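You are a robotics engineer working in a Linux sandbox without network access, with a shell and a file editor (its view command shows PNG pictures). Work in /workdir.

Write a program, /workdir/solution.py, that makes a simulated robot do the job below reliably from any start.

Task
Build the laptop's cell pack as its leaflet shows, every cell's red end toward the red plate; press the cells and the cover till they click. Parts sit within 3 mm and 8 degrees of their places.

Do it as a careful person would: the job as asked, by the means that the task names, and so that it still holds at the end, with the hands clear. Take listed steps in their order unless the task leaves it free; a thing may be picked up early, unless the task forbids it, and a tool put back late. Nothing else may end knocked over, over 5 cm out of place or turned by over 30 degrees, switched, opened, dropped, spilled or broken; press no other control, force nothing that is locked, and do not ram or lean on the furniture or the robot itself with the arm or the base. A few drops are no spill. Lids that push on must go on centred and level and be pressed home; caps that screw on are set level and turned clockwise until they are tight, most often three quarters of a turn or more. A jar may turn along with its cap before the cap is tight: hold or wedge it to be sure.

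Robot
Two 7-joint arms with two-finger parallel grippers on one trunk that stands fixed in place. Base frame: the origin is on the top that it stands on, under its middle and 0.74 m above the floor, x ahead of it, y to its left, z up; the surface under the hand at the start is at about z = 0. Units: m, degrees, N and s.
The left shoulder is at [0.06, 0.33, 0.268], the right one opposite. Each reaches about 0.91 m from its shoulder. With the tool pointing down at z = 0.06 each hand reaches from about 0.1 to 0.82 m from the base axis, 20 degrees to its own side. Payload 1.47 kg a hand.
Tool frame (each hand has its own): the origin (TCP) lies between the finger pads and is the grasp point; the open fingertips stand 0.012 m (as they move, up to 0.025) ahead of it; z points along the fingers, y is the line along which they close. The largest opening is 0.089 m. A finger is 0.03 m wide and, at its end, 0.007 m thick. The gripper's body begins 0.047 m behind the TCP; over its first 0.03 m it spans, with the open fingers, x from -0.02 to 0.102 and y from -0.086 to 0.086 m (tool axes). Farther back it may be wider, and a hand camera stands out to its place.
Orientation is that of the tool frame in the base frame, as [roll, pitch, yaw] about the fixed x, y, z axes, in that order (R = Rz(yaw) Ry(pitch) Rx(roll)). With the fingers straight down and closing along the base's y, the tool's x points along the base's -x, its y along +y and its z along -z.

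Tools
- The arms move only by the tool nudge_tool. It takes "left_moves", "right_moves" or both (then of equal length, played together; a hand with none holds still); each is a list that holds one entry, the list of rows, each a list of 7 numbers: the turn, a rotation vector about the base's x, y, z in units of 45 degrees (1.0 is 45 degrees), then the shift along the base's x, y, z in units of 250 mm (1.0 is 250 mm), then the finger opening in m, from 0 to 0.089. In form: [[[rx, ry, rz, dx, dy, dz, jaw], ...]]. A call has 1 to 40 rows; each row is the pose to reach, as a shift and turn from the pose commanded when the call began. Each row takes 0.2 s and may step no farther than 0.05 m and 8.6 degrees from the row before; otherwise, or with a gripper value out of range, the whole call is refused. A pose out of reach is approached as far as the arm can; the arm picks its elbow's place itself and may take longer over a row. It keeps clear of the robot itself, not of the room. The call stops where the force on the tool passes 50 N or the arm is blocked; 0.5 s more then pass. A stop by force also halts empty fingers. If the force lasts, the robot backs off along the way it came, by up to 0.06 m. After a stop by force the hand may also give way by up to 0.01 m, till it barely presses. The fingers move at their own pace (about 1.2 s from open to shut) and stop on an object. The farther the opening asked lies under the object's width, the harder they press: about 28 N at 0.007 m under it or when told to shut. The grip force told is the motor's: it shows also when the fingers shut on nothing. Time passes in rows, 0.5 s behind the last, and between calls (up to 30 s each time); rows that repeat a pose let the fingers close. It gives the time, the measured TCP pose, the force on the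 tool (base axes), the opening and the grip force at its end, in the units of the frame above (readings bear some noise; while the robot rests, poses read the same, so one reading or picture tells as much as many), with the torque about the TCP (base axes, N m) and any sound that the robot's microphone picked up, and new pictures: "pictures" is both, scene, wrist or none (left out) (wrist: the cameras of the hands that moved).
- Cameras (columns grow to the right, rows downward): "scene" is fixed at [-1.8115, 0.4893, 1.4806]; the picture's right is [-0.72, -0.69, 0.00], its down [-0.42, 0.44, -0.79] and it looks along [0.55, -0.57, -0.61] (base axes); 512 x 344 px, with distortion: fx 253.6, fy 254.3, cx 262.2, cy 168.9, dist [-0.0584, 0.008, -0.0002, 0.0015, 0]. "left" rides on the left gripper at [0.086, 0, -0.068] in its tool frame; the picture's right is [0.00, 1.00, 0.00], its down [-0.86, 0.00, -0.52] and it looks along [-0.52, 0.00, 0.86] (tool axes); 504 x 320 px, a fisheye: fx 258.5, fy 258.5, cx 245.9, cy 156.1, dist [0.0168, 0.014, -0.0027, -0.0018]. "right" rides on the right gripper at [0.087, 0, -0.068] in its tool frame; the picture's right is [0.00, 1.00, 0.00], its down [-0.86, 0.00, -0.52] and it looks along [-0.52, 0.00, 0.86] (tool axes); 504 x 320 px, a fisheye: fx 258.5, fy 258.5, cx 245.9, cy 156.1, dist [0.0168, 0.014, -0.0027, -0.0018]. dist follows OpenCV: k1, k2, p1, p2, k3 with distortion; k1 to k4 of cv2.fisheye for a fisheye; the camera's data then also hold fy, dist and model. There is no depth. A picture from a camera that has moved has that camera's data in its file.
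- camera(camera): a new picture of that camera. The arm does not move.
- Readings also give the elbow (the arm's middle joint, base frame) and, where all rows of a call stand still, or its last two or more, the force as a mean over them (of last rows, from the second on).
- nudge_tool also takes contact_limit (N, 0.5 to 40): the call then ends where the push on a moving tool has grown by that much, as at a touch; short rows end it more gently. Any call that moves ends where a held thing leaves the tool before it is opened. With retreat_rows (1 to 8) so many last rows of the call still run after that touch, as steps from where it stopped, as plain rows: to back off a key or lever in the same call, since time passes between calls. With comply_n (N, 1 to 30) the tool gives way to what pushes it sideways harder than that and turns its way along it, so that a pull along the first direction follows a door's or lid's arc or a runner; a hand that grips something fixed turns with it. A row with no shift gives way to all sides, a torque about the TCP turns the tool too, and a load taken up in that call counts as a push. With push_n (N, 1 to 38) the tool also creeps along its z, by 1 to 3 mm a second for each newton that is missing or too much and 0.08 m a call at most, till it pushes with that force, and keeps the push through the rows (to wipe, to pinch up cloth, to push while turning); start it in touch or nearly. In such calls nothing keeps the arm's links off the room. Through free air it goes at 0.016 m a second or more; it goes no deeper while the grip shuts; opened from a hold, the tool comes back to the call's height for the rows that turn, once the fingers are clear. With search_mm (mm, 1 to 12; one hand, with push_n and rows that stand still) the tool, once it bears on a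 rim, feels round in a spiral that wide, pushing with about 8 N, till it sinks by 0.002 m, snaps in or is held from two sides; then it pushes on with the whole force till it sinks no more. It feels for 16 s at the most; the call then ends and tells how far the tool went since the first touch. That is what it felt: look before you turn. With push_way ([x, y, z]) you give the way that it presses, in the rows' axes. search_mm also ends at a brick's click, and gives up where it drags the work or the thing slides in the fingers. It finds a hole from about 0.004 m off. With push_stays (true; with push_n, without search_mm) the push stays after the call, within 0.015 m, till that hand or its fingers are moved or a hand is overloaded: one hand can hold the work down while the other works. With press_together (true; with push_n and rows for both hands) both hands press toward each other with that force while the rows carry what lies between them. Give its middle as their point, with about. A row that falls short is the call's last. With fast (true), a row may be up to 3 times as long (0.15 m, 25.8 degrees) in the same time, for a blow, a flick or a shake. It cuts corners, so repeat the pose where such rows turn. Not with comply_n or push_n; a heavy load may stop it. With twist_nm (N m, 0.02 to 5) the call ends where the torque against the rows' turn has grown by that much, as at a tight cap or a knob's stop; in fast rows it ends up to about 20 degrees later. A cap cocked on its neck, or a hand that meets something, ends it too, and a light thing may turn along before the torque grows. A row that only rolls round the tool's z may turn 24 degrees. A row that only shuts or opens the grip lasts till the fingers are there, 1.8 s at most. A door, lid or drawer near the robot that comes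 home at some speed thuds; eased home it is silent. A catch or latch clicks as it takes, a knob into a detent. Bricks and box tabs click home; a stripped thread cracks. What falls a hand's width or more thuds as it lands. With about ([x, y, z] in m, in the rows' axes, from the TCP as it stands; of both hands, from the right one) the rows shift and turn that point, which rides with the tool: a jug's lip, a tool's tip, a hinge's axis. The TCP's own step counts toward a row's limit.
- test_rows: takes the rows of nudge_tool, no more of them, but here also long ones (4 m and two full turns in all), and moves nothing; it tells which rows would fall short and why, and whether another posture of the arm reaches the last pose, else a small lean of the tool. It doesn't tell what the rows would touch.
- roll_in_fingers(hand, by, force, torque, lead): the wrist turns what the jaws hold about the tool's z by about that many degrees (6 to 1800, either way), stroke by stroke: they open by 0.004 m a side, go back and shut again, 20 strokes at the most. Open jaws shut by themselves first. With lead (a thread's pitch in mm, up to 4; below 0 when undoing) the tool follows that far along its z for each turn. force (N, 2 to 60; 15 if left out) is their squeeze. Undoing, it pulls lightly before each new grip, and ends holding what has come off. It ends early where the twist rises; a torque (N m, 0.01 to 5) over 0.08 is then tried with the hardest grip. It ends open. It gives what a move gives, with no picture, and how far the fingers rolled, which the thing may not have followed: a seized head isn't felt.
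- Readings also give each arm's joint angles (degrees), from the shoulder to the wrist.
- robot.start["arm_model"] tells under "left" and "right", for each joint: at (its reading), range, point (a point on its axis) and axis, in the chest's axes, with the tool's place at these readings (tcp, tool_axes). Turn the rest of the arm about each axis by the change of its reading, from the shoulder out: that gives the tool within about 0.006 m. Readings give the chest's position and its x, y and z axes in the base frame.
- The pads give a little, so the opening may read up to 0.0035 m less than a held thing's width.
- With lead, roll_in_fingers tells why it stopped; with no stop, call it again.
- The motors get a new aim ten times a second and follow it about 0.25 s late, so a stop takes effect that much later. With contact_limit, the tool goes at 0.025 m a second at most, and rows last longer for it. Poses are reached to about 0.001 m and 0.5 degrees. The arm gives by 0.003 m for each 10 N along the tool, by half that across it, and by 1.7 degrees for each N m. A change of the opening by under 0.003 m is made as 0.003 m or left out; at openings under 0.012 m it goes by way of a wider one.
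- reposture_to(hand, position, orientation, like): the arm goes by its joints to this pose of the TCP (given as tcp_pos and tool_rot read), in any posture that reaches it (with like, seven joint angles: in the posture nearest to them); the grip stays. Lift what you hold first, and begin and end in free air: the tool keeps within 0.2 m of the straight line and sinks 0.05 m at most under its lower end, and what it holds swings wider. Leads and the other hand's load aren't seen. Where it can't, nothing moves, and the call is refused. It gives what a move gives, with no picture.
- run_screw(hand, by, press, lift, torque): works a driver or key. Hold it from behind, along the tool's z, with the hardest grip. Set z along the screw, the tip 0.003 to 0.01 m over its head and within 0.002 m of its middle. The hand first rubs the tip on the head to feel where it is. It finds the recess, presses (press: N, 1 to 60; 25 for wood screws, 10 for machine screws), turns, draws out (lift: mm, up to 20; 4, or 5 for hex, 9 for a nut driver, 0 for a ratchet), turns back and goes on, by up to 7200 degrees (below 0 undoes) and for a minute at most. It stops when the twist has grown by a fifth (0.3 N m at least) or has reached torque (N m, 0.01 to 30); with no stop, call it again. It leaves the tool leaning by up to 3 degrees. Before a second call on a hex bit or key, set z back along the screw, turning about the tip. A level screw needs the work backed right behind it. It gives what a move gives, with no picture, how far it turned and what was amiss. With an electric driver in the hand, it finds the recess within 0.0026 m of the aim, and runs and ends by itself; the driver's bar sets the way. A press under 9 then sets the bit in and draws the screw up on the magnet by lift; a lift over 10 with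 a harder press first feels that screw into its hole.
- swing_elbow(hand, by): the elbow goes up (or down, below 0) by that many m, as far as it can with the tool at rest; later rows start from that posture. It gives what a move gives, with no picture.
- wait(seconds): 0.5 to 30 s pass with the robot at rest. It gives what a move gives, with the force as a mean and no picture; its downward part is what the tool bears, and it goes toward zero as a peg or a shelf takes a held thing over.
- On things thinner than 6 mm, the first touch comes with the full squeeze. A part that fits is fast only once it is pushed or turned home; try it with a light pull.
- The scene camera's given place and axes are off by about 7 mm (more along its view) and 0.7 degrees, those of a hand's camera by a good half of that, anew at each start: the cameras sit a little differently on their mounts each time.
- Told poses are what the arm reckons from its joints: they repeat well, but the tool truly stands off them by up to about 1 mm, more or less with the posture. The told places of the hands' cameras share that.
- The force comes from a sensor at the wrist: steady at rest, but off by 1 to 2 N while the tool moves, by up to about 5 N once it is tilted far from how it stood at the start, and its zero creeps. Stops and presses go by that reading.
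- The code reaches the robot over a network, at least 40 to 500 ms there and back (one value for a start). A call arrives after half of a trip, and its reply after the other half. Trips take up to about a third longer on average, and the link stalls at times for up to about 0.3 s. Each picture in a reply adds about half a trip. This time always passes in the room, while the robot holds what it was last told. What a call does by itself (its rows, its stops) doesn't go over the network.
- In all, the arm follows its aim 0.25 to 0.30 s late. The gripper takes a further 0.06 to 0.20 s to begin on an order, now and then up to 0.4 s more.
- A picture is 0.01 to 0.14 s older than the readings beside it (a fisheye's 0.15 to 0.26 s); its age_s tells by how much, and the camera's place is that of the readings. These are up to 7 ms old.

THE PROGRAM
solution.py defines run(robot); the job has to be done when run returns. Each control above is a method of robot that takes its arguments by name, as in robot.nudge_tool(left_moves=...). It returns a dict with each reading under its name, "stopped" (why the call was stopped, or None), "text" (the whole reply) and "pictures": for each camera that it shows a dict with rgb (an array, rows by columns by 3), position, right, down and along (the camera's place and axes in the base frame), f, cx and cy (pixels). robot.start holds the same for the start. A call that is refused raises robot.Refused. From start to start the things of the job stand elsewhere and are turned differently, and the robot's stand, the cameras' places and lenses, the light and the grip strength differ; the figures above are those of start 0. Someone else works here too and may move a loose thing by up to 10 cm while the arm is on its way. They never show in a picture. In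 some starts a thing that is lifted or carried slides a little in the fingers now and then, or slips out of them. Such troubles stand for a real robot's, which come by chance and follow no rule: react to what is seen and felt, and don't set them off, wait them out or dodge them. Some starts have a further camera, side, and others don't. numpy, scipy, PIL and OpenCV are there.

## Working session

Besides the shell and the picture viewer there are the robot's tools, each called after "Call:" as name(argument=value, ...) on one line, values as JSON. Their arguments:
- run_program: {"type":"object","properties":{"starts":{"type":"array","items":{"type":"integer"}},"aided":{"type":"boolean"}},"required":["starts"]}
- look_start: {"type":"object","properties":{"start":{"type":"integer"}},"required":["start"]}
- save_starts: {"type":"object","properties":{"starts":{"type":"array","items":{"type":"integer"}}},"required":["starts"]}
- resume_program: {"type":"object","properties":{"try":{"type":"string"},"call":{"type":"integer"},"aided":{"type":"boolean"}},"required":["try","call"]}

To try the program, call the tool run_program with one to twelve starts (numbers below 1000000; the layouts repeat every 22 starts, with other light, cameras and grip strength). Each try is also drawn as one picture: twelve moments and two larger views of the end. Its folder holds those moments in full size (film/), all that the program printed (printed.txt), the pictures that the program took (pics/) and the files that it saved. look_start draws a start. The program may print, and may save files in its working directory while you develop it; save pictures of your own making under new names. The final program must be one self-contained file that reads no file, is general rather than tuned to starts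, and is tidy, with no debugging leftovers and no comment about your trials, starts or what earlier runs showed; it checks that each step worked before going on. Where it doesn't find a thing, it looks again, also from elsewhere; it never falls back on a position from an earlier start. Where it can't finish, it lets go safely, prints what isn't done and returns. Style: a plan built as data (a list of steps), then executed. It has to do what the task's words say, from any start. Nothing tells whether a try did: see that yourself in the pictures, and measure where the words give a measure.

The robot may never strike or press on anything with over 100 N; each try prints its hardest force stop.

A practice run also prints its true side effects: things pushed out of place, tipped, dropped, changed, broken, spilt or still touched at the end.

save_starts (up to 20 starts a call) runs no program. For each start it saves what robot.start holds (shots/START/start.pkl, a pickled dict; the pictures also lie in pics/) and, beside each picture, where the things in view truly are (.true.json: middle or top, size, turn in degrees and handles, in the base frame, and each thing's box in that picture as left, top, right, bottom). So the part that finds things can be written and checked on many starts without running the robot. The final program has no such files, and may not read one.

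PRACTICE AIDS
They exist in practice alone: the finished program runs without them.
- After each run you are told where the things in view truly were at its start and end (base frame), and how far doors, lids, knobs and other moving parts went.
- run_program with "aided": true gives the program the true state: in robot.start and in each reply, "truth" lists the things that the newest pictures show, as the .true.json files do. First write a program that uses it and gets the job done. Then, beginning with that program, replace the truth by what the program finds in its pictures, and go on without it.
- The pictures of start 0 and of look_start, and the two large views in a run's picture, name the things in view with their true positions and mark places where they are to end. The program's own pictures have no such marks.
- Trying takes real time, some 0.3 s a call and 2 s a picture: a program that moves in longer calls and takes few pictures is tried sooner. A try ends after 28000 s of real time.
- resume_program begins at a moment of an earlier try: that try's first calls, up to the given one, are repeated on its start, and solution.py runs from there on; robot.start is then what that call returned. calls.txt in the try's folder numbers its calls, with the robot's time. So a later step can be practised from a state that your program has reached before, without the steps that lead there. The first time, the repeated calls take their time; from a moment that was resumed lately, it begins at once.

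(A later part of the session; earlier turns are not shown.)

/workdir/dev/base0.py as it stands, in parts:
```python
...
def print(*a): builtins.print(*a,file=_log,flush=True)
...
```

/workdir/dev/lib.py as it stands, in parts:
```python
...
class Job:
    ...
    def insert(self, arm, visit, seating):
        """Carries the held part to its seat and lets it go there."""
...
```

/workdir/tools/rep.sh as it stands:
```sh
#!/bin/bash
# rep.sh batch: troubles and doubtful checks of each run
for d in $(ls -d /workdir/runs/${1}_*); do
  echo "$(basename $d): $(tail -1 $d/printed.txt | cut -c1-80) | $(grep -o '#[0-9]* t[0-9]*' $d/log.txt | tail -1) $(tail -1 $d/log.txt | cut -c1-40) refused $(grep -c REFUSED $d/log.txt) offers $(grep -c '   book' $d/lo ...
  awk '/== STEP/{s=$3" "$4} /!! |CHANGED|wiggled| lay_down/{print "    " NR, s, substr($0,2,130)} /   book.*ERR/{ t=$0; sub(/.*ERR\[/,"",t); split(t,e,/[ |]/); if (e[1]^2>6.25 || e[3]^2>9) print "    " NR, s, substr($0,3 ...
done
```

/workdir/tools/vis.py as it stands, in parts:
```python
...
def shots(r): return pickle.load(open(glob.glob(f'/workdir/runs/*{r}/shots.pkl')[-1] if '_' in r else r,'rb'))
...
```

```bash
cd /workdir && tools/rep.sh 030 16
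```

```text
030_start1: The pack is built. | #398 t677 cpu 46 refused 0 offers 14
    296 cell 2 ! STOP 195 stopped (right hand): the held thing left the tool; the commanded pose is now the measured one
    297 cell 2 ! travel : the right arm was stopped on its way: stopped (right hand): the held thing left the tool; the commanded pose
    481 cell 6 ! STOP 319 stopped in row 2 (left hand): the held thing left the tool; the commanded pose is now the measured one
    482 cell 6 ! move : the left hand was stopped in row 2 (left hand): the held thing left the tool; the commanded pose is now the me
    567 cover cpu ! travel : the left arm does not get to its posture
    578 cover cpu   hold cover CHANGED [0.1 0.0 -4.5|p0.2 y-0.0] 0.86/194 0.73/194 0.85/194 0.71/168 0.85/194 1.00/194
    585 cover cpu   wiggled (275.4 -29.0 38.4|82.9)
030_start11: The pack is built. | #372 t652 cpu 43 refused 0 offers 15
    536 cover cpu   wiggled (265.5 -51.3 34.0|88.4)
030_start12: Not done: cover | #360 t606 cpu 47 refused 0 offers 11
    48  calibrated right shell False [-0. -0.  0.] [0. 0.
    60  calibrated right shell False [-0. -0.  0.] [0. 0.
    323 cell 2 ! STOP 219 stopped in row 2 (left hand): the held thing left the tool; the commanded pose is now the measured one
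    324 cell 2 ! move : the left hand was stopped in row 2 (left hand): the held thing left the tool; the commanded pose is now the me
    534 cover cpu ! fetch : no hand reaches the cover
    536 cover cpu ! fetch : no hand reaches the cover
    538 cover cpu ! fetch : no hand reaches the cover
    540 cover cpu ! fetch : no hand reaches the cover
    542 cover cpu ! fetch : no hand reaches the cover
    544 cover cpu ! fetch : no hand reaches the cover
    546 cover cpu ! fetch : no hand reaches the cover
    548 cover cpu ! fetch : no hand reaches the cover
    550 cover cpu ! fetch : no hand reaches the cover
    552 cover cpu ! fetch : no hand reaches the cover
    554 cover cpu ! fetch : no hand reaches the cover
    556 cover cpu ! fetch : no hand reaches the cover
030_start2: The pack is built. | #455 t772 cpu 56 refused 5 offers 14
    448 cell 4   wiggled (190.4 287.0 56.7|80.6)
    456 cell 4 ! press_home : the cell does not lie in its seat
    624 cover cpu   wiggled (212.9 353.8 32.6|-98.7)
    631 cover cpu ! travel : the left arm does not get to its posture
    645 cover cpu ! STOP 451 stopped in row 3 (right hand): the force on the tool passed its limit at 50 N (the readings are from after the stop); t
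030_start6: Not done: cell 4, cell 5, cell 6, cover | #462 t1194 cpu 4341 refused 2 offers 9
    430 cell 4 lay_down
    449 cell 4 lay_down
    468 cell 4 lay_down
    487 cell 4 lay_down
    506 cell 4 lay_down
    525 cell 4 lay_down
    544 cell 4 lay_down
    563 cell 4 lay_down
    582 cell 4 lay_down
    601 cell 4 lay_down
    620 cell 4 lay_down
    639 cell 4 lay_down
030_start9: The pack is built. | #427 t702 cpu 50 refused 2 offers 15
    310 cell 2   hold cell CHANGED [-0.3 0.0 0.7|p1.3 y-0.0] 0.80/51 0.98/51
    401 cell 4 ! STOP 269 stopped in row 2 (left hand): the held thing left the tool; the commanded pose is now the measured one
    402 cell 4 ! move : the left hand was stopped in row 2 (left hand): the held thing left the tool; the commanded pose is now the me
    467 cell 5 ! STOP 313 stopped in row 4 (right hand): the held thing left the tool; the commanded pose is now the measured one
    468 cell 5 ! move : the right hand was stopped in row 4 (right hand): the held thing left the tool; the commanded pose is now the 
    530 cell 6 ! move : the left hand falls short
    544 cell 6 ! take : the cell has moved
```

```bash
cd /workdir && f=runs/030_start1/log.txt; sed -n '291,312p;476,492p' $f | cut -c1-170; echo; sed -n '395,412p;462,476p;524,532p' runs/030_start9/log.txt | cut -c1-170; echo;  sed -n '319,332p' runs/030_start12/log.txt | cut -c1-170
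```

```text
  #192 t345 nud r d[0. 0. 0.] r0.0 n1 -> [ 434.4 -134.2   29.6] g18.5 F[ 0.5 -0.3  0. ]  
  #193 t347 nud r d[ 0.  0. 15.] r0.0 n4 -> [ 435.  -134.8   44.7] g18.5 F[ 0.4 -0.3 -0.7]  
  #194 t348 nud r d[ 0.  0. 55.] r0.0 n2 -> [ 434.2 -134.9   99.7] g18.5 F[ 0.4  0.  -0.7]  
 insert
  #195 t349 rep r J[127 -36 -87 138 -45  54  29] off 23 -> [374.6 -79.6 107.1] g7.9 F[-5.5  3.4  0.6]  STOP stopped (right hand): the held thing left the tool; the comman
!! STOP 195 stopped (right hand): the held thing left the tool; the commanded pose is now the measured one
!! TROUBLE in travel : the right arm was stopped on its way: stopped (right hand): the held thing left the tool; the commanded pose is now the measured one
  #196 t350 nud r d[0. 0. 0.] r0.0 n1 -> [380.8 -83.5 106.9] g7.9 F[ 0.4 -0.3 -0.2]  
  #197 t351 nud r d[0. 0. 0.] r0.0 n1 -> [380.8 -83.5 106.8] g22.8 F[ 0.3 -0.3 -0.2]  
 recover
 search
  #198 t353 rep r J[115 -38 -64 127 -35  74  25] off 4 -> [380.7 -83.3 240.1] g22.8 F[ 0.4 -0.2 -0.6]  
  #199 t354 nud r d[0. 0. 0.] r0.0 n1 PIC54 -> [380.9 -83.3 240.2] g22.8 F[ 0.4 -0.3 -0.2]  
   register cell ['(514.9 197.9 9.2|108.7)', '(274.9 -98.1 11.6|-97.0)', '(227.0 358.9 9.2|107.3)', '(188.2 -290.8 9.2|-46.3)', '(156.7 -13.3 9.2|-117.1)', '(389.3 -68.5 
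== STEP cell 2 cpu 30
 take cell (389.3 -68.5 9.2|-148.4) right grasp (0.0 0.0 20.5|180.0) lean -0 0 open 36 cost 0.0 0.5 ['0.1']
  #200 t356 rep r J[134 -34 -94 134 -44  52  39] off 2 -> [389.2 -68.9  99.1] g22.8 F[ 0.5 -0.3 -0.2]  
  #201 t357 nud r d[0. 0. 0.] r0.0 n1 -> [389.4 -68.9  99.2] g36.0 F[ 0.5 -0.3 -0.2]  
  #202 t358 nud r d[0. 0. 0.] r0.0 n1 PIC55 -> [389.4 -68.9  99.2] g36.0 F[ 0.5 -0.3 -0.3]  
   track cell True (389.9 -68.2 9.2|-148.3) p-0.0 ERR[0.2 0.1 0.2|-0.3] tilt87 0.83/94 0.87/94
  #203 t360 nud r d[  0.52   0.35 -38.  ] r0.2 n4 PIC56 -> [389.8 -68.1  62. ] g36.0 F[ 0.6 -0.2  0. ]  
   track cell True (389.9 -68.1 9.2|-148.3) p-0.0 ERR[0.2 0.0 0.2|-0.3] tilt87 0.82/186 0.83/186
  #315 t541 nud l d[  0.08  -0.02 -11.16] r0.4 n1 -> [ 198.4 -287.    55. ] g26.7 F[-0.4 -0.2 -0.3]  
  #316 t543 nud l d[  0.   0. -20.] r0.0 n7 lim4 -> [ 198.7 -286.8   34.6] g26.7 F[-0.4 -0.2  0.1]  
  #317 t545 nud l d[0. 0. 0.] r0.0 n1 -> [ 198.7 -286.9   34.8] g18.2 F[-0.7 -0.5  0.2]  
  #318 t546 nud l d[ 0.  0. 15.] r0.0 n3 -> [ 198.3 -287.2   49.4] g18.2 F[-0.4 -0.4 -0.6]  
  #319 t547 nud l d[-0.12  0.   55.  ] r0.0 n2 -> [ 198.1 -286.9  104.2] g7.9 F[-0.6 -0.2  0. ]  STOP stopped in row 2 (left hand): the held thing left the tool; the comm
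!! STOP 319 stopped in row 2 (left hand): the held thing left the tool; the commanded pose is now the measured one
!! TROUBLE in move : the left hand was stopped in row 2 (left hand): the held thing left the tool; the commanded pose is now the measured one
  #320 t548 nud l d[0. 0. 0.] r0.0 n1 -> [ 198.2 -287.1  104.4] g7.9 F[-0.5 -0.1  0. ]  
  #321 t549 nud l d[0. 0. 0.] r0.0 n1 -> [ 198.2 -287.1  104.3] g22.8 F[-0.4 -0.2  0. ]  
 recover
 search
  #322 t552 rep l J[ 67  28   9  77  -4  75 118] off 0 -> [ 228.2 -257.9  240. ] g22.8 F[-0.3 -0.1  0. ]  
  #323 t553 nud l d[0. 0. 0.] r0.0 n1 PIC77 -> [ 228.1 -257.9  239.9] g22.8 F[-0.5 -0.1  0. ]  
   register cell ['(254.1 -96.9 11.6|-96.8)', '(276.1 -99.5 11.6|-96.8)', '(262.3 -28.4 11.6|-96.8)', '(292.5 37.5 11.6|-96.8)', '(284.3 -31.0 11.6|-96.8)', '(180.5 -296.
== STEP cell 6 cpu 41
 take cell (180.5 -296.1 9.6|-49.7) left grasp (0.0 8.2 22.5|-0.0) lean -0 20 open 27 cost 4.1 2.6 ['1.0']
  #324 t557 rep l J[66 38  7 86 21 55 12] off 2 -> [ 188.9 -292.5  101.7] g22.8 F[-0.6 -0.1 -0.1]  

   track cell True (173.7 -209.0 9.2|-56.8) p-0.0 ERR[-0.1 -0.3 0.2|-0.8] tilt0 0.99/186 1.00/186
  #265 t458 nud l d[  0.16  -0.14 -12.  ] r0.0 n1 -> [ 173.8 -209.3   49.9] g36.0 F[-0.1  0.3 -0.4]  
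  #266 t460 nud l d[  0.   0. -20.] r0.0 n7 lim4 -> [ 173.8 -209.2   29.8] g36.0 F[ 0.2  0.2 -0.4]  
  #267 t461 nud l d[0. 0. 0.] r0.0 n1 -> [ 173.8 -209.4   30. ] g18.5 F[ 0.2  0.1 -0.2]  
  #268 t463 nud l d[ 0.  0. 15.] r0.0 n4 -> [ 173.9 -208.7   45. ] g18.5 F[ 0.   0.2 -0.9]  
  #269 t464 nud l d[ 0.  0. 55.] r0.0 n2 -> [ 173.5 -208.7   99.8] g8.0 F[ 0.   0.2 -0.5]  STOP stopped in row 2 (left hand): the held thing left the tool; the commanded 
!! STOP 269 stopped in row 2 (left hand): the held thing left the tool; the commanded pose is now the measured one
!! TROUBLE in move : the left hand was stopped in row 2 (left hand): the held thing left the tool; the commanded pose is now the measured one
  #270 t465 nud l d[0. 0. 0.] r0.0 n1 -> [ 173.5 -208.7   99.8] g8.0 F[ 0.1  0.1 -0.4]  
  #271 t466 nud l d[0. 0. 0.] r0.0 n1 -> [ 173.5 -208.7   99.7] g22.7 F[ 0.1  0.3 -0.4]  
 recover
 search
  #272 t469 rep l J[ 64  12  10 100  -2  68 108] off 1 -> [ 214.8 -180.9  240.4] g22.7 F[ 0.   0.2 -0.5]  
  #273 t470 nud l d[0. 0. 0.] r0.0 n1 PIC66 -> [ 214.6 -181.   240. ] g22.7 F[-0.1  0.  -0.3]  
   register cell ['(261.4 -59.8 11.6|-93.2)', '(304.4 297.4 9.2|-33.4)', '(224.2 -359.9 9.2|-84.0)', '(257.6 -128.7 11.6|-93.2)', '(265.3 9.1 11.6|-93.2)', '(173.9 -207.8
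== STEP cell 4 cpu 37
 take cell (173.9 -207.8 9.2|-57.4) left grasp (0.0 0.0 20.5|-0.0) lean -0 0 open 36 cost 0.0 1.9 ['0.1']
  #274 t473 rep l J[ 67  24  12 108  -7  49  25] off 1 -> [ 173.8 -207.6   99.7] g22.7 F[ 0.2  0.1 -0.3]  
   track cell True (305.3 298.1 9.2|-33.3) p-0.0 ERR[-0.6 -0.3 0.2|-0.3] tilt16 0.95/186 0.95/186
  #310 t525 nud r d[  0.19  -0.06 -12.  ] r0.1 n1 -> [305.6 298.2  49.8] g36.0 F[ 0.3 -0.2 -0.3]  
  #311 t527 nud r d[  0.   0. -20.] r0.0 n7 lim4 -> [305.5 298.2  29.5] g36.0 F[ 0.1  0.  -0.1]  
  #312 t528 nud r d[0. 0. 0.] r0.0 n1 -> [305.5 298.3  29.6] g18.5 F[ 0.2 -0.1  0. ]  
  #313 t530 nud r d[ 0.  0. 15.] r0.0 n4 -> [305.5 297.9  44.6] g8.0 F[ 0.3 -0.1 -0.2]  STOP stopped in row 4 (right hand): the held thing left the tool; the commanded po
!! STOP 313 stopped in row 4 (right hand): the held thing left the tool; the commanded pose is now the measured one
!! TROUBLE in move : the right hand was stopped in row 4 (right hand): the held thing left the tool; the commanded pose is now the measured one
  #314 t531 nud r d[0. 0. 0.] r0.0 n1 -> [305.4 297.9  44.4] g8.0 F[ 0.4 -0.1 -0.5]  
  #315 t532 nud r d[0. 0. 0.] r0.0 n1 -> [305.5 297.9  44.4] g22.7 F[ 0.2 -0.1 -0.4]  
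  #316 t533 nud r d[ 0.   0.  55.6] r0.0 n2 -> [305.1 297.1  99. ] g22.7 F[ 0.4 -0.2 -0.5]  
 recover
 search
  #317 t535 rep r J[ 55  13  -6  79  -6  87 -77] off 4 -> [433.2  60.3 366.9] g22.7 F[ 0.3 -0.4 -0.2]  
  #318 t537 rep r J[ 47 -23 -20  91  -8 110 -78] off 1 -> [ 368.9 -247.6  500.2] g22.7 F[ 0.   0.1 -0.4]  
  #319 t539 rep l J[  3 -59  -9 124 -17 113 -23] off 0 -> [193.6 428.7 434. ] g0.0 F[ 0.2  0.3 -0.1]  
  #348 t584 rep l J[ 59  33  14  90  -4  58 -15] off 3 -> [ 257.2 -246.4  128.6] g0.0 F[-0.2  0.3 -0.6]  
  #349 t585 rep l J[75 62  5 44 -5 75 -6] off 1 -> [ 224.1 -359.8   99.8] g0.0 F[-0.1  0.2 -0.5]  
  #350 t587 nud l d[0. 0. 0.] r0.0 n1 -> [ 224.1 -359.8   99.7] g36.0 F[ 0.   0.1 -0.4]  
  #351 t588 nud l d[0. 0. 0.] r0.0 n1 PIC81 -> [ 224.1 -359.8   99.7] g36.0 F[-0.2  0.2 -0.4]  
   track cell True (224.7 -360.0 13.0|-84.1) p7.9 ERR[-0.0 -1.3 -1.0|-0.1] tilt8 0.73/94 0.71/94 0.68/94 0.91/94
  #352 t588 nud l d[  0.77  -2.9  -34.35] r7.9 n4 PIC82 -> [ 224.4 -359.7   86.7] g36.0 F[-0.3  0.7 -0.8]  
!! TROUBLE in move : the left hand falls short
  #353 t590 nud l d[ 0.   0.  13.3] r0.0 n1 -> [ 223.9 -359.   100.9] g36.0 F[ 0.   0.  -0.4]  
== STEP cell 6 cpu 44

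  #216 t381 nud l d[  0.   0. -20.] r0.0 n7 lim4 -> [185.9 -21.5  29.8] g35.9 F[0.1 0.4 0. ]  
  #217 t382 nud l d[0. 0. 0.] r0.0 n1 -> [185.8 -21.5  29.8] g18.4 F[-0.2  0.3  0. ]  
  #218 t384 nud l d[ 0.  0. 15.] r0.0 n4 -> [185.7 -21.6  44.6] g18.4 F[ 0.2  0.2 -0.7]  
  #219 t385 nud l d[ 0.  0. 55.] r0.0 n2 -> [186.  -21.6 100.3] g8.1 F[-0.2  0.4  0.1]  STOP stopped in row 2 (left hand): the held thing left the tool; the commanded pos
!! STOP 219 stopped in row 2 (left hand): the held thing left the tool; the commanded pose is now the measured one
!! TROUBLE in move : the left hand was stopped in row 2 (left hand): the held thing left the tool; the commanded pose is now the measured one
  #220 t386 nud l d[0. 0. 0.] r0.0 n1 -> [185.9 -21.5  99.9] g8.1 F[-0.2  0.3  0.1]  
  #221 t387 nud l d[0. 0. 0.] r0.0 n1 -> [185.9 -21.4  99.9] g22.7 F[-0.3  0.4  0.2]  
 recover
 search
  #222 t388 rep l J[ 51 -20  17 134   6  65 -20] off 2 -> [186.1 -22.  240.3] g22.7 F[-0.1  0.  -0.4]  
  #223 t389 nud l d[0. 0. 0.] r0.0 n1 PIC64 -> [186.2 -21.9 239.8] g22.7 F[-0.1  0.1 -0.6]  
   register cell ['(450.8 -256.3 9.2|83.1)', '(349.3 -398.9 9.2|15.6)', '(275.8 -150.2 11.6|-89.2)', '(94.7 189.2 9.2|85.2)', '(193.1 -270.4 9.2|171.2)', '(184.6 -23.0 9.
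== STEP cell 2 cpu 33
```

```bash
cd /workdir && f=runs/030_start2/log.txt; sed -n '422,490p;612,655p' $f | cut -c1-170
```

```text
  #295 t511 nud r d[0. 0. 0.] r0.0 n1 -> [255.2 223.3  29.6] g18.3 F[ 0.4 -0.4  2.5]  
  #296 t512 nud r d[ 0.  0. 15.] r0.0 n4 -> [254.5 223.3  43.4] g18.3 F[-0.1  0.4 -1.4]  
  #297 t514 nud r d[ 0.    0.   54.86] r0.0 n2 -> [254.5 223.5  98. ] g18.3 F[ 0.1 -0.4 -1.6]  
 insert
  #298 t516 rep r J[ 48  34  28  94 -13  52 -58] off 1 -> [250.1 255.9 126.2] g18.3 F[-0.1  0.  -1.3]  
  #299 t518 rep r J[ 33  30  48 114 -41  30  24] off 1 -> [183.6 257.1 120.6] g18.3 F[ 0.  -0.1 -1.1]  
  #300 t519 nud r d[0. 0. 0.] r0.0 n1 PIC67 -> [183.9 256.9 120.4] g18.3 F[ 0.  -0.3 -1.2]  
   hold cell  [0.0 0.0 0.0|p0.0 y-0.0] 0.53/62 0.48/63 0.51/61 0.11/68 0.24/76 0.11/60
   track shell True (213.2 351.4 0.0|-99.1) p-0.0 ERR[-0.6 1.1 0.0|-0.1] tilt0 0.81/420
  #301 t521 nud r d[  0.56   0.23 -35.16] r0.2 n4 PIC68 -> [184.5 257.3  84.8] g18.3 F[ 0.  -0.2 -1. ]  
   hold cell  [0.0 0.0 0.0|p0.0 y-0.0] 0.54/61 0.46/63 0.48/60 0.10/68 0.16/76 0.09/61
   track shell True (213.4 351.7 0.0|-99.5) p-0.0 ERR[-0.9 1.3 0.0|-0.5] tilt0 0.77/362
   book cell ERR[-0.5 0.9 0.7|0.1] tilt53
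  #302 t523 nud r d[ -0.33   0.44 -30.39] r0.3 n5 -> [184.8 257.9  54.5] g18.3 F[ 0.3  0.2 -0.9]  
  #303 t524 nud r d[ 0.    0.   -4.61] r0.0 n4 lim2 -> [184.8 258.3  50.4] g18.3 F[ 0.1  0.  -0.9]  
  #304 t526 nud r d[0. 0. 0.] r0.0 n1 -> [184.8 258.3  50.5] g23.2 F[ 0.  -0.1 -0.6]  
  #305 t527 nud r d[ 0.  0. 15.] r0.0 n3 -> [184.3 257.5  65. ] g23.2 F[ 0.2  0.1 -0.7]  
 press_home
  #306 t528 rep r J[ 62  39  22  83 -16  61   7] off 0 -> [189.  285.9 115.1] g23.2 F[ 0.   0.  -0.8]  
   over right (189.2 285.8 45.3|80.5) lean 0
  #307 t530 nud r d[  0.   0. -40.] r0.0 n4 PIC69 -> [189.1 286.2  75.4] g23.2 F[-0.1  0.  -0.8]  
   track shell True (213.6 351.6 0.0|-99.3) p-0.0 ERR[-0.9 1.4 0.0|-0.3] tilt0 0.82/342
  #308 t531 nud r d[ 0.35 -0.12 -5.  ] r0.2 n1 -> [189.9 285.7  70.3] g23.2 F[-0.1 -0.2 -0.5]  
  #309 t532 nud r d[0. 0. 0.] r0.0 n1 -> [189.7 285.8  70.3] g0.0 F[-0.4  0.  -0.4]  
  #310 t535 nud r d[  0.   0. -29.] r0.0 n15 lim3 -> [189.8 286.4  58.1] g0.0 F[ 0.1  0.3 -0.2]  STOP stopped in row 9 (right hand): the force on the tool changed by as m
  #311 t540 nud r d[ 0. -0.  0.] r0.0 n24 -> [190.4 287.   56.7] g0.0 F[-0.3 -1.3  6.6]  
   wiggled (190.4 287.0 56.7|80.6)
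  #312 t542 nud r d[ 0.    0.   11.98] r0.0 n3 -> [190.  285.5  63.9] g0.0 F[ 0.   0.1 -0.8]  
  #313 t543 nud r d[-0.86 -0.56 40.7 ] r0.3 n2 -> [187.9 284.8 103.9] g0.0 F[-0.4 -0.1 -1.1]  
 recover
 search
  #314 t545 rep r J[68 34  9 68 -5 79 86] off 1 -> [239.1 278.7 241.3] g0.0 F[-0.1  0.1 -0.4]  
  #315 t546 nud r d[0. 0. 0.] r0.0 n1 PIC70 -> [238.6 278.  240.4] g0.0 F[ 0.2  0.1 -0.6]  
   register cell ['(222.5 350.2 11.6|-99.3)', '(169.7 539.2 9.2|-17.7)', '(233.6 418.3 11.6|-99.3)', '(211.4 282.1 11.6|-99.3)', '(481.0 328.9 9.2|-65.0)', '(184.6 280.2 
!! TROUBLE in press_home : the cell does not lie in its seat
== STEP cell 4 cpu 43
 take cell (184.6 280.2 13.0|-102.8) right grasp (29.4 10.0 25.9|-180.0) lean 20 -18 open 27 cost 14.7 1.0 ['2.5']
  #316 t551 rep r J[ 66  28   6 102  26  46 -25] off 2 -> [189.5 254.2 114.3] g0.0 F[ 0.3  0.5 -0.7]  
  #317 t553 nud r d[0. 0. 0.] r0.0 n1 -> [189.6 254.2 114.3] g26.7 F[ 0.6  0.3 -0.5]  
  #318 t554 nud r d[0. 0. 0.] r0.0 n1 PIC71 -> [189.6 254.2 114.3] g26.7 F[ 0.2  0.4 -0.3]  
   track cell True (188.4 279.9 19.1|-101.2) p-12.3 ERR[-1.3 0.2 -1.7|-1.2] tilt55 0.62/94 0.74/94 0.17/94 0.96/92
  #319 t555 nud r d[  4.56   0.66 -31.25] r2.3 n4 PIC72 -> [193.4 255.5  82.6] g26.7 F[-0.1  0.4 -0.6]  
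   track cell True (188.5 280.3 20.7|-101.0) p-13.5 ERR[-1.4 0.2 0.0|-1.0] tilt55 0.46/183 0.51/181 0.11/188 0.96/175
  #320 t556 nud r d[ 0.3   1.13 -9.86] r1.3 n1 -> [194.6 256.3  72.9] g26.7 F[-0.2  0.6 -0.9]  
  #321 t558 nud r d[  0.   0. -20.] r0.0 n7 lim4 -> [194.5 256.6  52.9] g26.7 F[ 0.   0.1 -0.5]  
  #322 t560 nud r d[0. 0. 0.] r0.0 n1 -> [194.4 256.6  53. ] g18.8 F[-0.2  0.1 -0.4]  
  #323 t561 nud r d[ 0.  0. 15.] r0.0 n3 -> [194.2 256.   68.6] g18.3 F[ 0.   0.3 -1.3]  
  #324 t562 nud r d[ 0.    0.   54.81] r0.0 n2 -> [194.6 255.8 123.1] g18.3 F[ 0.1  0.4 -0.9]  
 insert
  #325 t563 rep r J[ 50  29  25 105  -7  41  -1] off 0 -> [209.1 241.6  99.6] g18.3 F[-0.1  0.  -1.4]  
  #326 t565 rep r J[ 37  29  43 113 -35  30  20] off 1 -> [185.1 256.8 119.5] g18.3 F[-0.1  0.3 -1.2]  
  #327 t566 nud r d[0. 0. 0.] r0.0 n1 PIC73 -> [185.2 256.9 119.5] g18.3 F[ 0.1  0.2 -1. ]  
   hold cell  [0.0 0.0 0.0|p-0.0 y0.0] 0.36/77 0.22/78 0.29/76 0.05/70 0.12/82 0.04/65
   track shell True (213.3 351.3 0.0|-99.0) p-0.0 ERR[-0.5 1.2 0.0|-0.0] tilt0 0.75/411
  #328 t568 nud r d[  0.11  -0.49 -35.  ] r0.2 n4 PIC74 -> [185.1 256.4  84.8] g18.3 F[-0.2  0.2 -0.9]  
   hold cell  [0.0 0.0 0.0|p-0.0 y0.0] 0.27/77 0.17/78 0.13/63 0.02/72 0.08/79 0.00/62
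   track shell True (213.6 351.8 0.0|-99.2) p-0.0 ERR[-1.1 1.4 0.0|-0.2] tilt0 0.72/365
   book cell ERR[-0.7 -2.4 -0.3|5.0] tilt73
  #329 t569 nud r d[ -0.02   0.68 -24.32] r0.2 n4 -> [184.5 257.1  61. ] g18.3 F[ 0.2  0.3 -1. ]  
  #330 t572 nud r d[  0.     0.   -10.68] r0.0 n8 lim2 -> [185.  257.4  49.9] g18.3 F[-0.1  0.4 -1.2]  
  #331 t573 nud r d[0. 0. 0.] r0.0 n1 -> [185.2 257.6  50.2] g22.4 F[-0.1  0.3 -0.8]  
  #332 t574 nud r d[ 0.  0. 15.] r0.0 n4 -> [185.  257.2  64.6] g22.4 F[ 0.4  0.6 -0.8]  
 press_home
  #333 t576 rep r J[ 64  38  18  83 -13  60   5] off 0 -> [190.2 285.4 115.5] g22.4 F[-0.3  0.  -1.3]  
   over right (189.6 285.8 45.3|80.8) lean 0
  #334 t577 nud r d[  0.   0. -40.] r0.0 n4 PIC75 -> [190.1 286.1  75.3] g22.4 F[-0.2  0.1 -0.8]  
   track shell True (213.7 351.6 0.0|-99.3) p-0.0 ERR[-0.9 1.5 0.0|-0.3] tilt0 0.81/342
  #335 t578 nud r d[-0.07 -0.17 -5.  ] r0.1 n1 -> [189.7 285.6  70.5] g22.4 F[ 0.1  0.3 -0.5]  
  #336 t580 nud r d[0. 0. 0.] r0.0 n1 -> [189.8 285.6  70.3] g0.0 F[ 0.   0.2 -0.8]  
  #426 t723 rep l J[ 36 -40 -50 153  89   0  16] off 2 -> [489.3 448.5 248.4] g58.4 F[-1.1  0.8 -0.4]  
  #427 t725 rep l J[ 43 -42 -55 151 106 -13  35] off 2 -> [457.1 464.1 203.6] g58.4 F[-1.1  0.9 -0.7]  
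  #428 t726 rep l J[ 55 -44 -64 148 138 -40  78] off 2 -> [338.2 413.2 132.9] g58.4 F[-1.1  0.2 -0.7]  
  #429 t728 rep l J[ 58 -45 -71 156 151 -52  97] off 2 -> [212.8 357.2 102.5] g58.4 F[-0.8 -0.5 -0.6]  
  #430 t728 nud l d[0. 0. 0.] r0.0 n1 PIC89 -> [213.4 357.7 102.7] g58.4 F[-0.8 -0.5 -0.6]  
   hold cover  [-0.0 0.0 0.0|p0.0 y-0.0] 1.00/164 1.00/164
  #431 t730 nud l d[ -0.06  -0.83 -35.  ] r0.2 n4 PIC90 -> [213.2 356.3  67.5] g58.4 F[-0.9 -0.5 -0.4]  
   hold cover  [0.0 0.0 0.0|p-0.0 y0.0] 1.00/164 1.00/164
   book cover ERR[0.5 0.3 -0.5|-0.1] tilt0
  #432 t731 nud l d[  0.    0.  -17.5] r0.0 n4 -> [213.3 356.1  49.6] g58.4 F[-0.6 -0.6 -0.3]  
  #433 t734 nud l d[  0.    0.  -19.5] r0.0 n14 lim3 -> [213.7 356.   38.1] g58.4 F[-0.8 -0.7  0.7]  STOP stopped in row 10 (left hand): the force on the tool changed by 
  #434 t740 nud l d[ 0. -0.  0.] r0.0 n24 -> [212.9 353.8  32.6] g58.4 F[-0.9 -1.   4.2]  
   wiggled (212.9 353.8 32.6|-98.7)
  #435 t741 nud l d[0. 0. 0.] r0.0 n1 -> [212.7 353.6  32.6] g68.5 F[-0.9 -0.6 -0.4]  
  #436 t742 nud l d[ 0.  0. 15.] r0.0 n3 -> [212.9 353.5  46.2] g68.5 F[-0.9 -0.5 -0.2]  
 press_home
  #437 t744 rep l J[ 52 -44 -69 145 133 -30 115] off 1 -> [387.8 459.8 140.1] g68.5 F[-1.   0.  -0.4]  
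  #438 t746 rep l J[ 43 -42 -62 130  92  11 111] off 2 -> [551.4 563.5 401.3] g68.5 F[-0.6  2.6  0. ]  
  #439 t748 rep l J[ 21 -32 -51 114  65  60  98] off 16 -> [503.7 499.8 575.9] g68.5 F[-1.2  1.8  0.6]  
!! TROUBLE in travel : the left arm does not get to its posture
  #440 t749 rep r J[60 17 -8 71 -4 92  0] off 2 -> [410.1  97.7 380.6] g0.0 F[ 0.2  0.3 -0.9]  
  #441 t751 rep r J[77 56  2 50 -2 74 -3] off 2 -> [212.7 351.7 119.8] g0.0 F[ 0.  -0.1 -1. ]  
   over right (212.4 350.4 50.0|81.2) lean 0
  #442 t753 nud r d[ -0.    -0.56 -45.  ] r0.0 n2 -> [212.5 349.5  74.8] g0.0 F[ 0.1 -0.3 -1.4]  
  #443 t754 nud r d[0. 0. 0.] r0.0 n1 -> [212.5 349.7  75.1] g0.0 F[-0.1  0.  -1.1]  
  #444 t757 nud r d[  0.     0.24 -29.  ] r0.0 n15 lim3 -> [212.7 350.2  50.7] g0.0 F[ 0.   0.2 -0.4]  STOP stopped in row 15 (right hand): the force on the tool changed 
  #445 t758 nud r d[ 0.   0.  -1.8] r0.0 n3 -> [212.7 350.5  50.5] g0.0 F[-0.2 -0.8  1.9]  
  #446 t760 nud r d[ 0.   0.  -1.8] r0.0 n3 -> [212.5 350.6  50.5] g0.0 F[ 0.  -0.3  2.7]  
  #447 t761 nud r d[ 0.   0.  -1.8] r0.0 n3 -> [212.4 351.1  50.4] g0.0 F[-0.1 -1.7  5.3]  
  #448 t762 nud r d[ 0.   0.  -1.8] r0.0 n3 -> [212.4 351.5  50.3] g0.0 F[-0.3 -3.6  8.2]  
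  #449 t763 nud r d[ 0.   0.  -1.8] r0.0 n3 -> [212.6 351.5  50.2] g0.0 F[-1.  -3.3  9.3]  
  #450 t764 nud r d[ 0.   0.  -1.8] r0.0 n3 -> [212.7 352.   50. ] g0.0 F[-1.4 -4.4 11.9]  
  #451 t766 nud r d[ 0.   0.  -1.8] r0.0 n3 -> [212.5 352.3  49.5] g0.0 F[ 0.3 -0.6  0.2] snap STOP stopped in row 3 (right hand): the force on the tool passed its limit 
!! STOP 451 stopped in row 3 (right hand): the force on the tool passed its limit at 50 N (the readings are from after the stop); the commanded pose is now the measured o
  #452 t767 nud r d[ 0.  0. 10.] r0.0 n3 -> [212.5 352.   59.5] g0.0 F[ 0.6 -0.2 -1.3]  
  #453 t768 nud r d[-0.13 -1.86 50.5 ] r0.3 n2 -> [213.  349.9 109.8] g0.0 F[-0.2 -0.2 -1.1]  
 withdraw
  #454 t771 rep r J[ 80  15 -10  72  -8  91  -3] off 3 -> [267.4 178.6 392.2] g0.0 F[ 0.2  0.3 -1.2]  
  #455 t772 rep r J[ 84 -24 -25  92 -11 110  -5] off 5 -> [ 286.5 -103.5  499.3] g0.0 F[ 0.  -0.4 -1.5]  
cpu 56
```

```bash
cd /workdir && python3 - <<'EOF'
import sys; sys.path.insert(0,'/workdir/tools')
from vis import *
S=shots('030_start2')
for n in (68,69,70,71):
    s=S[n]; print(n,s['call'],[(np.array(t['centre'])*1e3,t['yaw'],t['tilt']) for t in s['truth'] if ('lithium' in t['name'] and np.hypot(t['centre'][0]-.187,t['centre'][1]-.283)<.012) or 'shell' in t['name']])
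print(S[-1]['truth'][:1])
EOF
grep -v '^  #' runs/030_start6/log.txt | sed -n '/== STEP red/,$p' | grep 'STEP\|take\|over' | head -34 | cut -c1-170; ls runs/030_start2/film; grep 'room' runs/030_start12/log.txt; grep 'register cover' runs/030_start12/log.txt; time timeout 500 python3 tools/feas.py 6 12 2
```

```text
68 301 [(array([212., 351.,   6.]), -99.0, 0), (array([188., 285.,  62.]), -99.0, 53)]
69 307 [(array([212., 351.,   6.]), -99.0, 0), (array([188., 283.,  20.]), -99.0, 54)]
70 315 [(array([212., 351.,   6.]), -99.0, 0), (array([188., 279.,  21.]), -100.0, 55)]
71 318 [(array([212., 351.,   6.]), -99.0, 0), (array([188., 279.,  21.]), -100.0, 55)]
[{'name': 'lower battery shell', 'centre': [0.212, 0.351, 0.006], 'size': [0.218, 0.058, 0.012], 'yaw': -99.0, 'tilt': 0, 'foot_top_z': [0.0, 0.012]}]
== STEP red plate cpu 19
 take red plate (382.3 595.5 13.8|-22.1) left grasp (10.1 -0.0 27.9|-0.0) lean -20 0 open 18 cost 3.1 0.6 ['2.7']
   over right (177.4 255.5 44.6|-9.9) lean 0
== STEP black plate cpu 21
 take black plate (367.7 558.3 13.8|-22.1) left grasp (0.0 0.0 27.2|-0.0) lean -0 0 open 18 cost 0.0 0.5 ['3.5']
   over left (212.3 458.1 44.6|-10.1) lean 0
== STEP first white plate cpu 23
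 take white plate (352.8 521.5 13.8|-22.1) left grasp (10.1 -0.0 27.9|-0.0) lean -20 0 open 18 cost 3.1 1.3 ['3.4']
   over right (184.2 323.8 48.3|-9.5) lean 20
== STEP second white plate cpu 24
 take white plate (397.5 633.0 13.8|-22.1) left grasp (0.0 0.0 27.2|-0.0) lean -0 0 open 18 cost 0.0 0.5 ['5.0']
   over left (200.9 391.4 44.6|-10.0) lean 0
== STEP guard board cpu 26
 take guard board (379.5 71.6 13.9|-88.0) right grasp (0.0 0.0 28.0|180.0) lean -0 0 open 20 cost 0.0 0.1 ['3.8']
   over right (219.3 355.1 45.0|80.7) lean 0
== STEP cell 1 cpu 28
 take cell (166.8 157.5 9.2|-115.3) right grasp (20.0 0.0 20.5|180.0) lean -0 0 open 36 cost 1.7 0.7 ['3.4']
   over right (193.3 289.0 45.3|80.8) lean 0
== STEP cell 2 cpu 35
 take cell (409.3 172.5 9.2|-10.5) right grasp (0.0 0.0 20.5|180.0) lean -0 0 open 36 cost 0.0 0.7 ['4.9']
   over right (205.4 357.8 45.3|80.8) lean 0
== STEP cell 3 cpu 41
 take cell (218.0 705.1 9.2|-103.8) left grasp (0.0 0.0 20.5|-0.0) lean -0 0 open 36 cost 0.0 0.6 ['3.7']
   over left (217.3 424.6 45.3|-99.7) lean 0
== STEP cell 4 cpu 45
 take cell (160.2 2.2 9.2|-55.3) right grasp (0.0 0.0 20.5|180.0) lean -0 0 open 36 cost 0.0 1.0 []
== STEP cell 4 cpu 381
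 take cell (161.0 3.5 9.1|-56.1) right grasp (0.0 0.0 20.5|180.0) lean -0 0 open 36 cost 0.0 0.5 []
== STEP cell 4 cpu 708
 take cell (159.7 2.8 8.9|-55.6) right grasp (0.0 0.0 20.5|180.0) lean -0 0 open 36 cost 0.0 0.5 []
== STEP cell 4 cpu 1096
 take cell (160.1 3.1 8.9|-55.1) right grasp (0.0 0.0 20.5|180.0) lean -0 0 open 36 cost 0.0 0.6 []
== STEP cell 4 cpu 1482
 take cell (160.2 3.3 9.1|-54.7) right grasp (0.0 0.0 20.5|180.0) lean -0 0 open 36 cost 0.0 0.5 []
00_0s.png
01_36s.png
02_72s.png
03_112s.png
04_142s.png
05_196s.png
06_245s.png
07_338s.png
08_416s.png
09_584s.png
10_683s.png
11_772s.png
   room [0.77 0.58] ['(486.0 -699.0 0.0|-90.0)', '(408.0 42.0 0.0|-90.0)']
   register cover ['(361.6 -63.6 10.0|-88.0)'] 
6 (197.0 356.0 0.0|-100.0)  l6.8<-20,0> l4.3<20,0> l7.5<-20,0> - r4.1 r5.6 r5.5 l4.7 *r0.9 l11.4<20,0> l6.3 l10.8<20,0> 26s
12 (267.0 -83.0 0.0|-89.0)  l1.0 l0.9 l0.9 l1.0 r0.8 l0.8 l1.0 r1.3 l2.5 r2.4 r3.1 l3.1 4s
2 (213.0 350.0 0.0|-98.0)  l5.7 l4.3 l6.0<-20,0> l5.0 r3.1 r2.9 r4.3 l4.4 r5.6 l8.6 l5.9 l9.4<20,0> 12s
real	0m42.763s
user	0m41.968s
sys	0m0.971s
```

```bash
cd /workdir && grep -A3 "== STEP cell 4" runs/030_start2/log.txt | grep take | cut -c1-150; time timeout 570 python3 tools/feas.py
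```

```text
 take cell (227.5 229.2 9.2|-5.6) right grasp (27.5 0.0 20.7|180.0) lean 20 0 open 36 cost 4.4 1.2 ['2.7']
 take cell (184.6 280.2 13.0|-102.8) right grasp (29.4 10.0 25.9|-180.0) lean 20 -18 open 27 cost 14.7 1.0 ['2.5']
0 (269.0 11.0 0.0|-93.0)  l1.0 l1.0 l0.9 l1.4 r1.0 r1.1 r1.1 r1.1 l1.2 l9.2<-0,20> l12.6<-20,18> r0.7 4s
1 (275.0 -31.0 0.0|-97.0)  l0.9 r0.9 l0.9 r0.8 r1.0 l0.8 r0.8 r1.0 l1.2 r5.7<20,0> l6.8 l0.7 4s
2 (213.0 350.0 0.0|-98.0)  l5.7 l4.3 l6.0<-20,0> l5.0 r3.1 r2.9 r4.3 l4.4 r5.6 l8.6 l5.9 l9.4<20,0> 13s
3 (164.0 32.0 0.0|-114.0)  l1.4 r1.5 l1.2 l1.7 r1.0 r1.8 l1.2 r1.4 l4.1 r1.9 l4.7<20,0> r1.2 6s
4 (257.0 334.0 0.0|-81.0)  l2.6 l4.3 l4.4 l4.7<20,0> r2.9 r1.4 r4.2 l4.3 l5.0 l7.2<20,0> l9.0<-20,0> r4.3<20,0> 11s
5 (303.0 -94.0 0.0|-97.0)  l0.9 l0.5 l0.4 l1.6 r0.8 l0.8 l1.0 r1.1 r1.9 r2.1 l5.3 l0.8 3s
6 (197.0 356.0 0.0|-100.0)  l6.8<-20,0> l4.3<20,0> l7.5<-20,0> - r4.1 r5.6 r5.5 l4.7 *r0.9 l11.4<20,0> l6.3 l10.8<20,0> 26s
7 (292.0 -88.0 0.0|-62.0)  l1.2 r1.1 l0.8 l0.9 r0.6 l0.7 r0.9 l1.1 r4.5 l6.0 r6.8<-20,0> l1.4 5s
8 (269.0 316.0 0.0|-86.0)  l2.2 l2.9 l3.3 l4.5 r2.1 r2.3 l3.3 l3.3 l3.8 r10.2<-0,-20> l11.6<-0,20> r4.1<20,0> 9s
9 (254.0 -62.0 0.0|-93.0)  l1.1 r0.9 l0.5 l1.2 r0.9 l1.1 r1.1 l2.4 l2.4 l2.4 l5.7 l0.7 5s
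10 (442.0 -153.0 0.0|92.0)  l0.6 r1.1 r0.8 r1.3 r1.0 l0.8 r0.8 r1.1 l0.9 r1.7 r5.5 r1.1 3s
11 (267.0 -54.0 0.0|-92.0)  l1.0 r0.9 l0.6 l0.9 r1.0 l0.7 l0.9 r1.6 l2.2 l2.3 r9.0<-0,-20> l0.7 5s
12 (267.0 -83.0 0.0|-89.0)  l1.0 l0.9 l0.9 l1.0 r0.8 l0.8 l1.0 r1.3 l2.5 r2.4 r3.1 l3.1 3s
13 (220.0 342.0 0.0|-76.0)  l4.4 l4.9<20,0> l5.1 l5.7<-20,0> r2.9 r1.6 r4.6 l5.8 r5.0 l9.1 l10.4 r6.2<20,0> 15s
14 (148.0 23.0 0.0|83.0)  r1.4 l1.2 r1.0 l1.9 r3.3 r0.9 l2.0 r2.5 r1.0 l1.4 l4.5 l3.1 6s
15 (218.0 10.0 0.0|82.0)  l1.6 l1.2 r1.3 l1.4 r1.2 r1.0 r2.0 r2.3 r2.4 l3.6 r5.1 r1.2 4s
16 (162.0 14.0 0.0|-48.0)  l1.1 r1.7 r1.3 l1.4 r1.3 r1.0 l1.3 r2.5 l1.5 l1.8 l9.8<-0,20> r1.2 5s
17 (269.0 -82.0 0.0|-92.0)  l0.9 l0.6 l0.4 l0.8 r0.9 l1.2 r1.1 r1.7 r3.4 r3.3 r3.2 l0.7 5s
18 (262.0 330.0 0.0|-90.0)  l3.1 l3.0 l4.3 l4.8 r2.5 r2.0 l3.6 l2.8 r2.9 l5.2 l15.2<-0,-20> r4.2<20,0> 8s
19 (266.0 -129.0 0.0|-88.0)  l1.4 l0.7 l0.6 l0.9 r0.7 l0.8 l1.0 r1.2 r2.9 r3.9 r13.1<-20,-18> l0.6 4s
20 (212.0 -88.0 0.0|-108.0)  l0.9 l0.7 l0.5 l0.9 r0.8 l0.8 l0.9 r0.9 l1.2 r1.4 l8.1<20,0> l0.7 4s
21 (243.0 -75.0 0.0|103.0)  l1.5 l1.2 l0.8 l1.0 r1.0 r1.7 l1.9 r2.1 r2.7 r3.1 l14.2<-20,-18> l1.0 5s
real	2m33.422s
user	2m32.320s
sys	0m1.229s
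```

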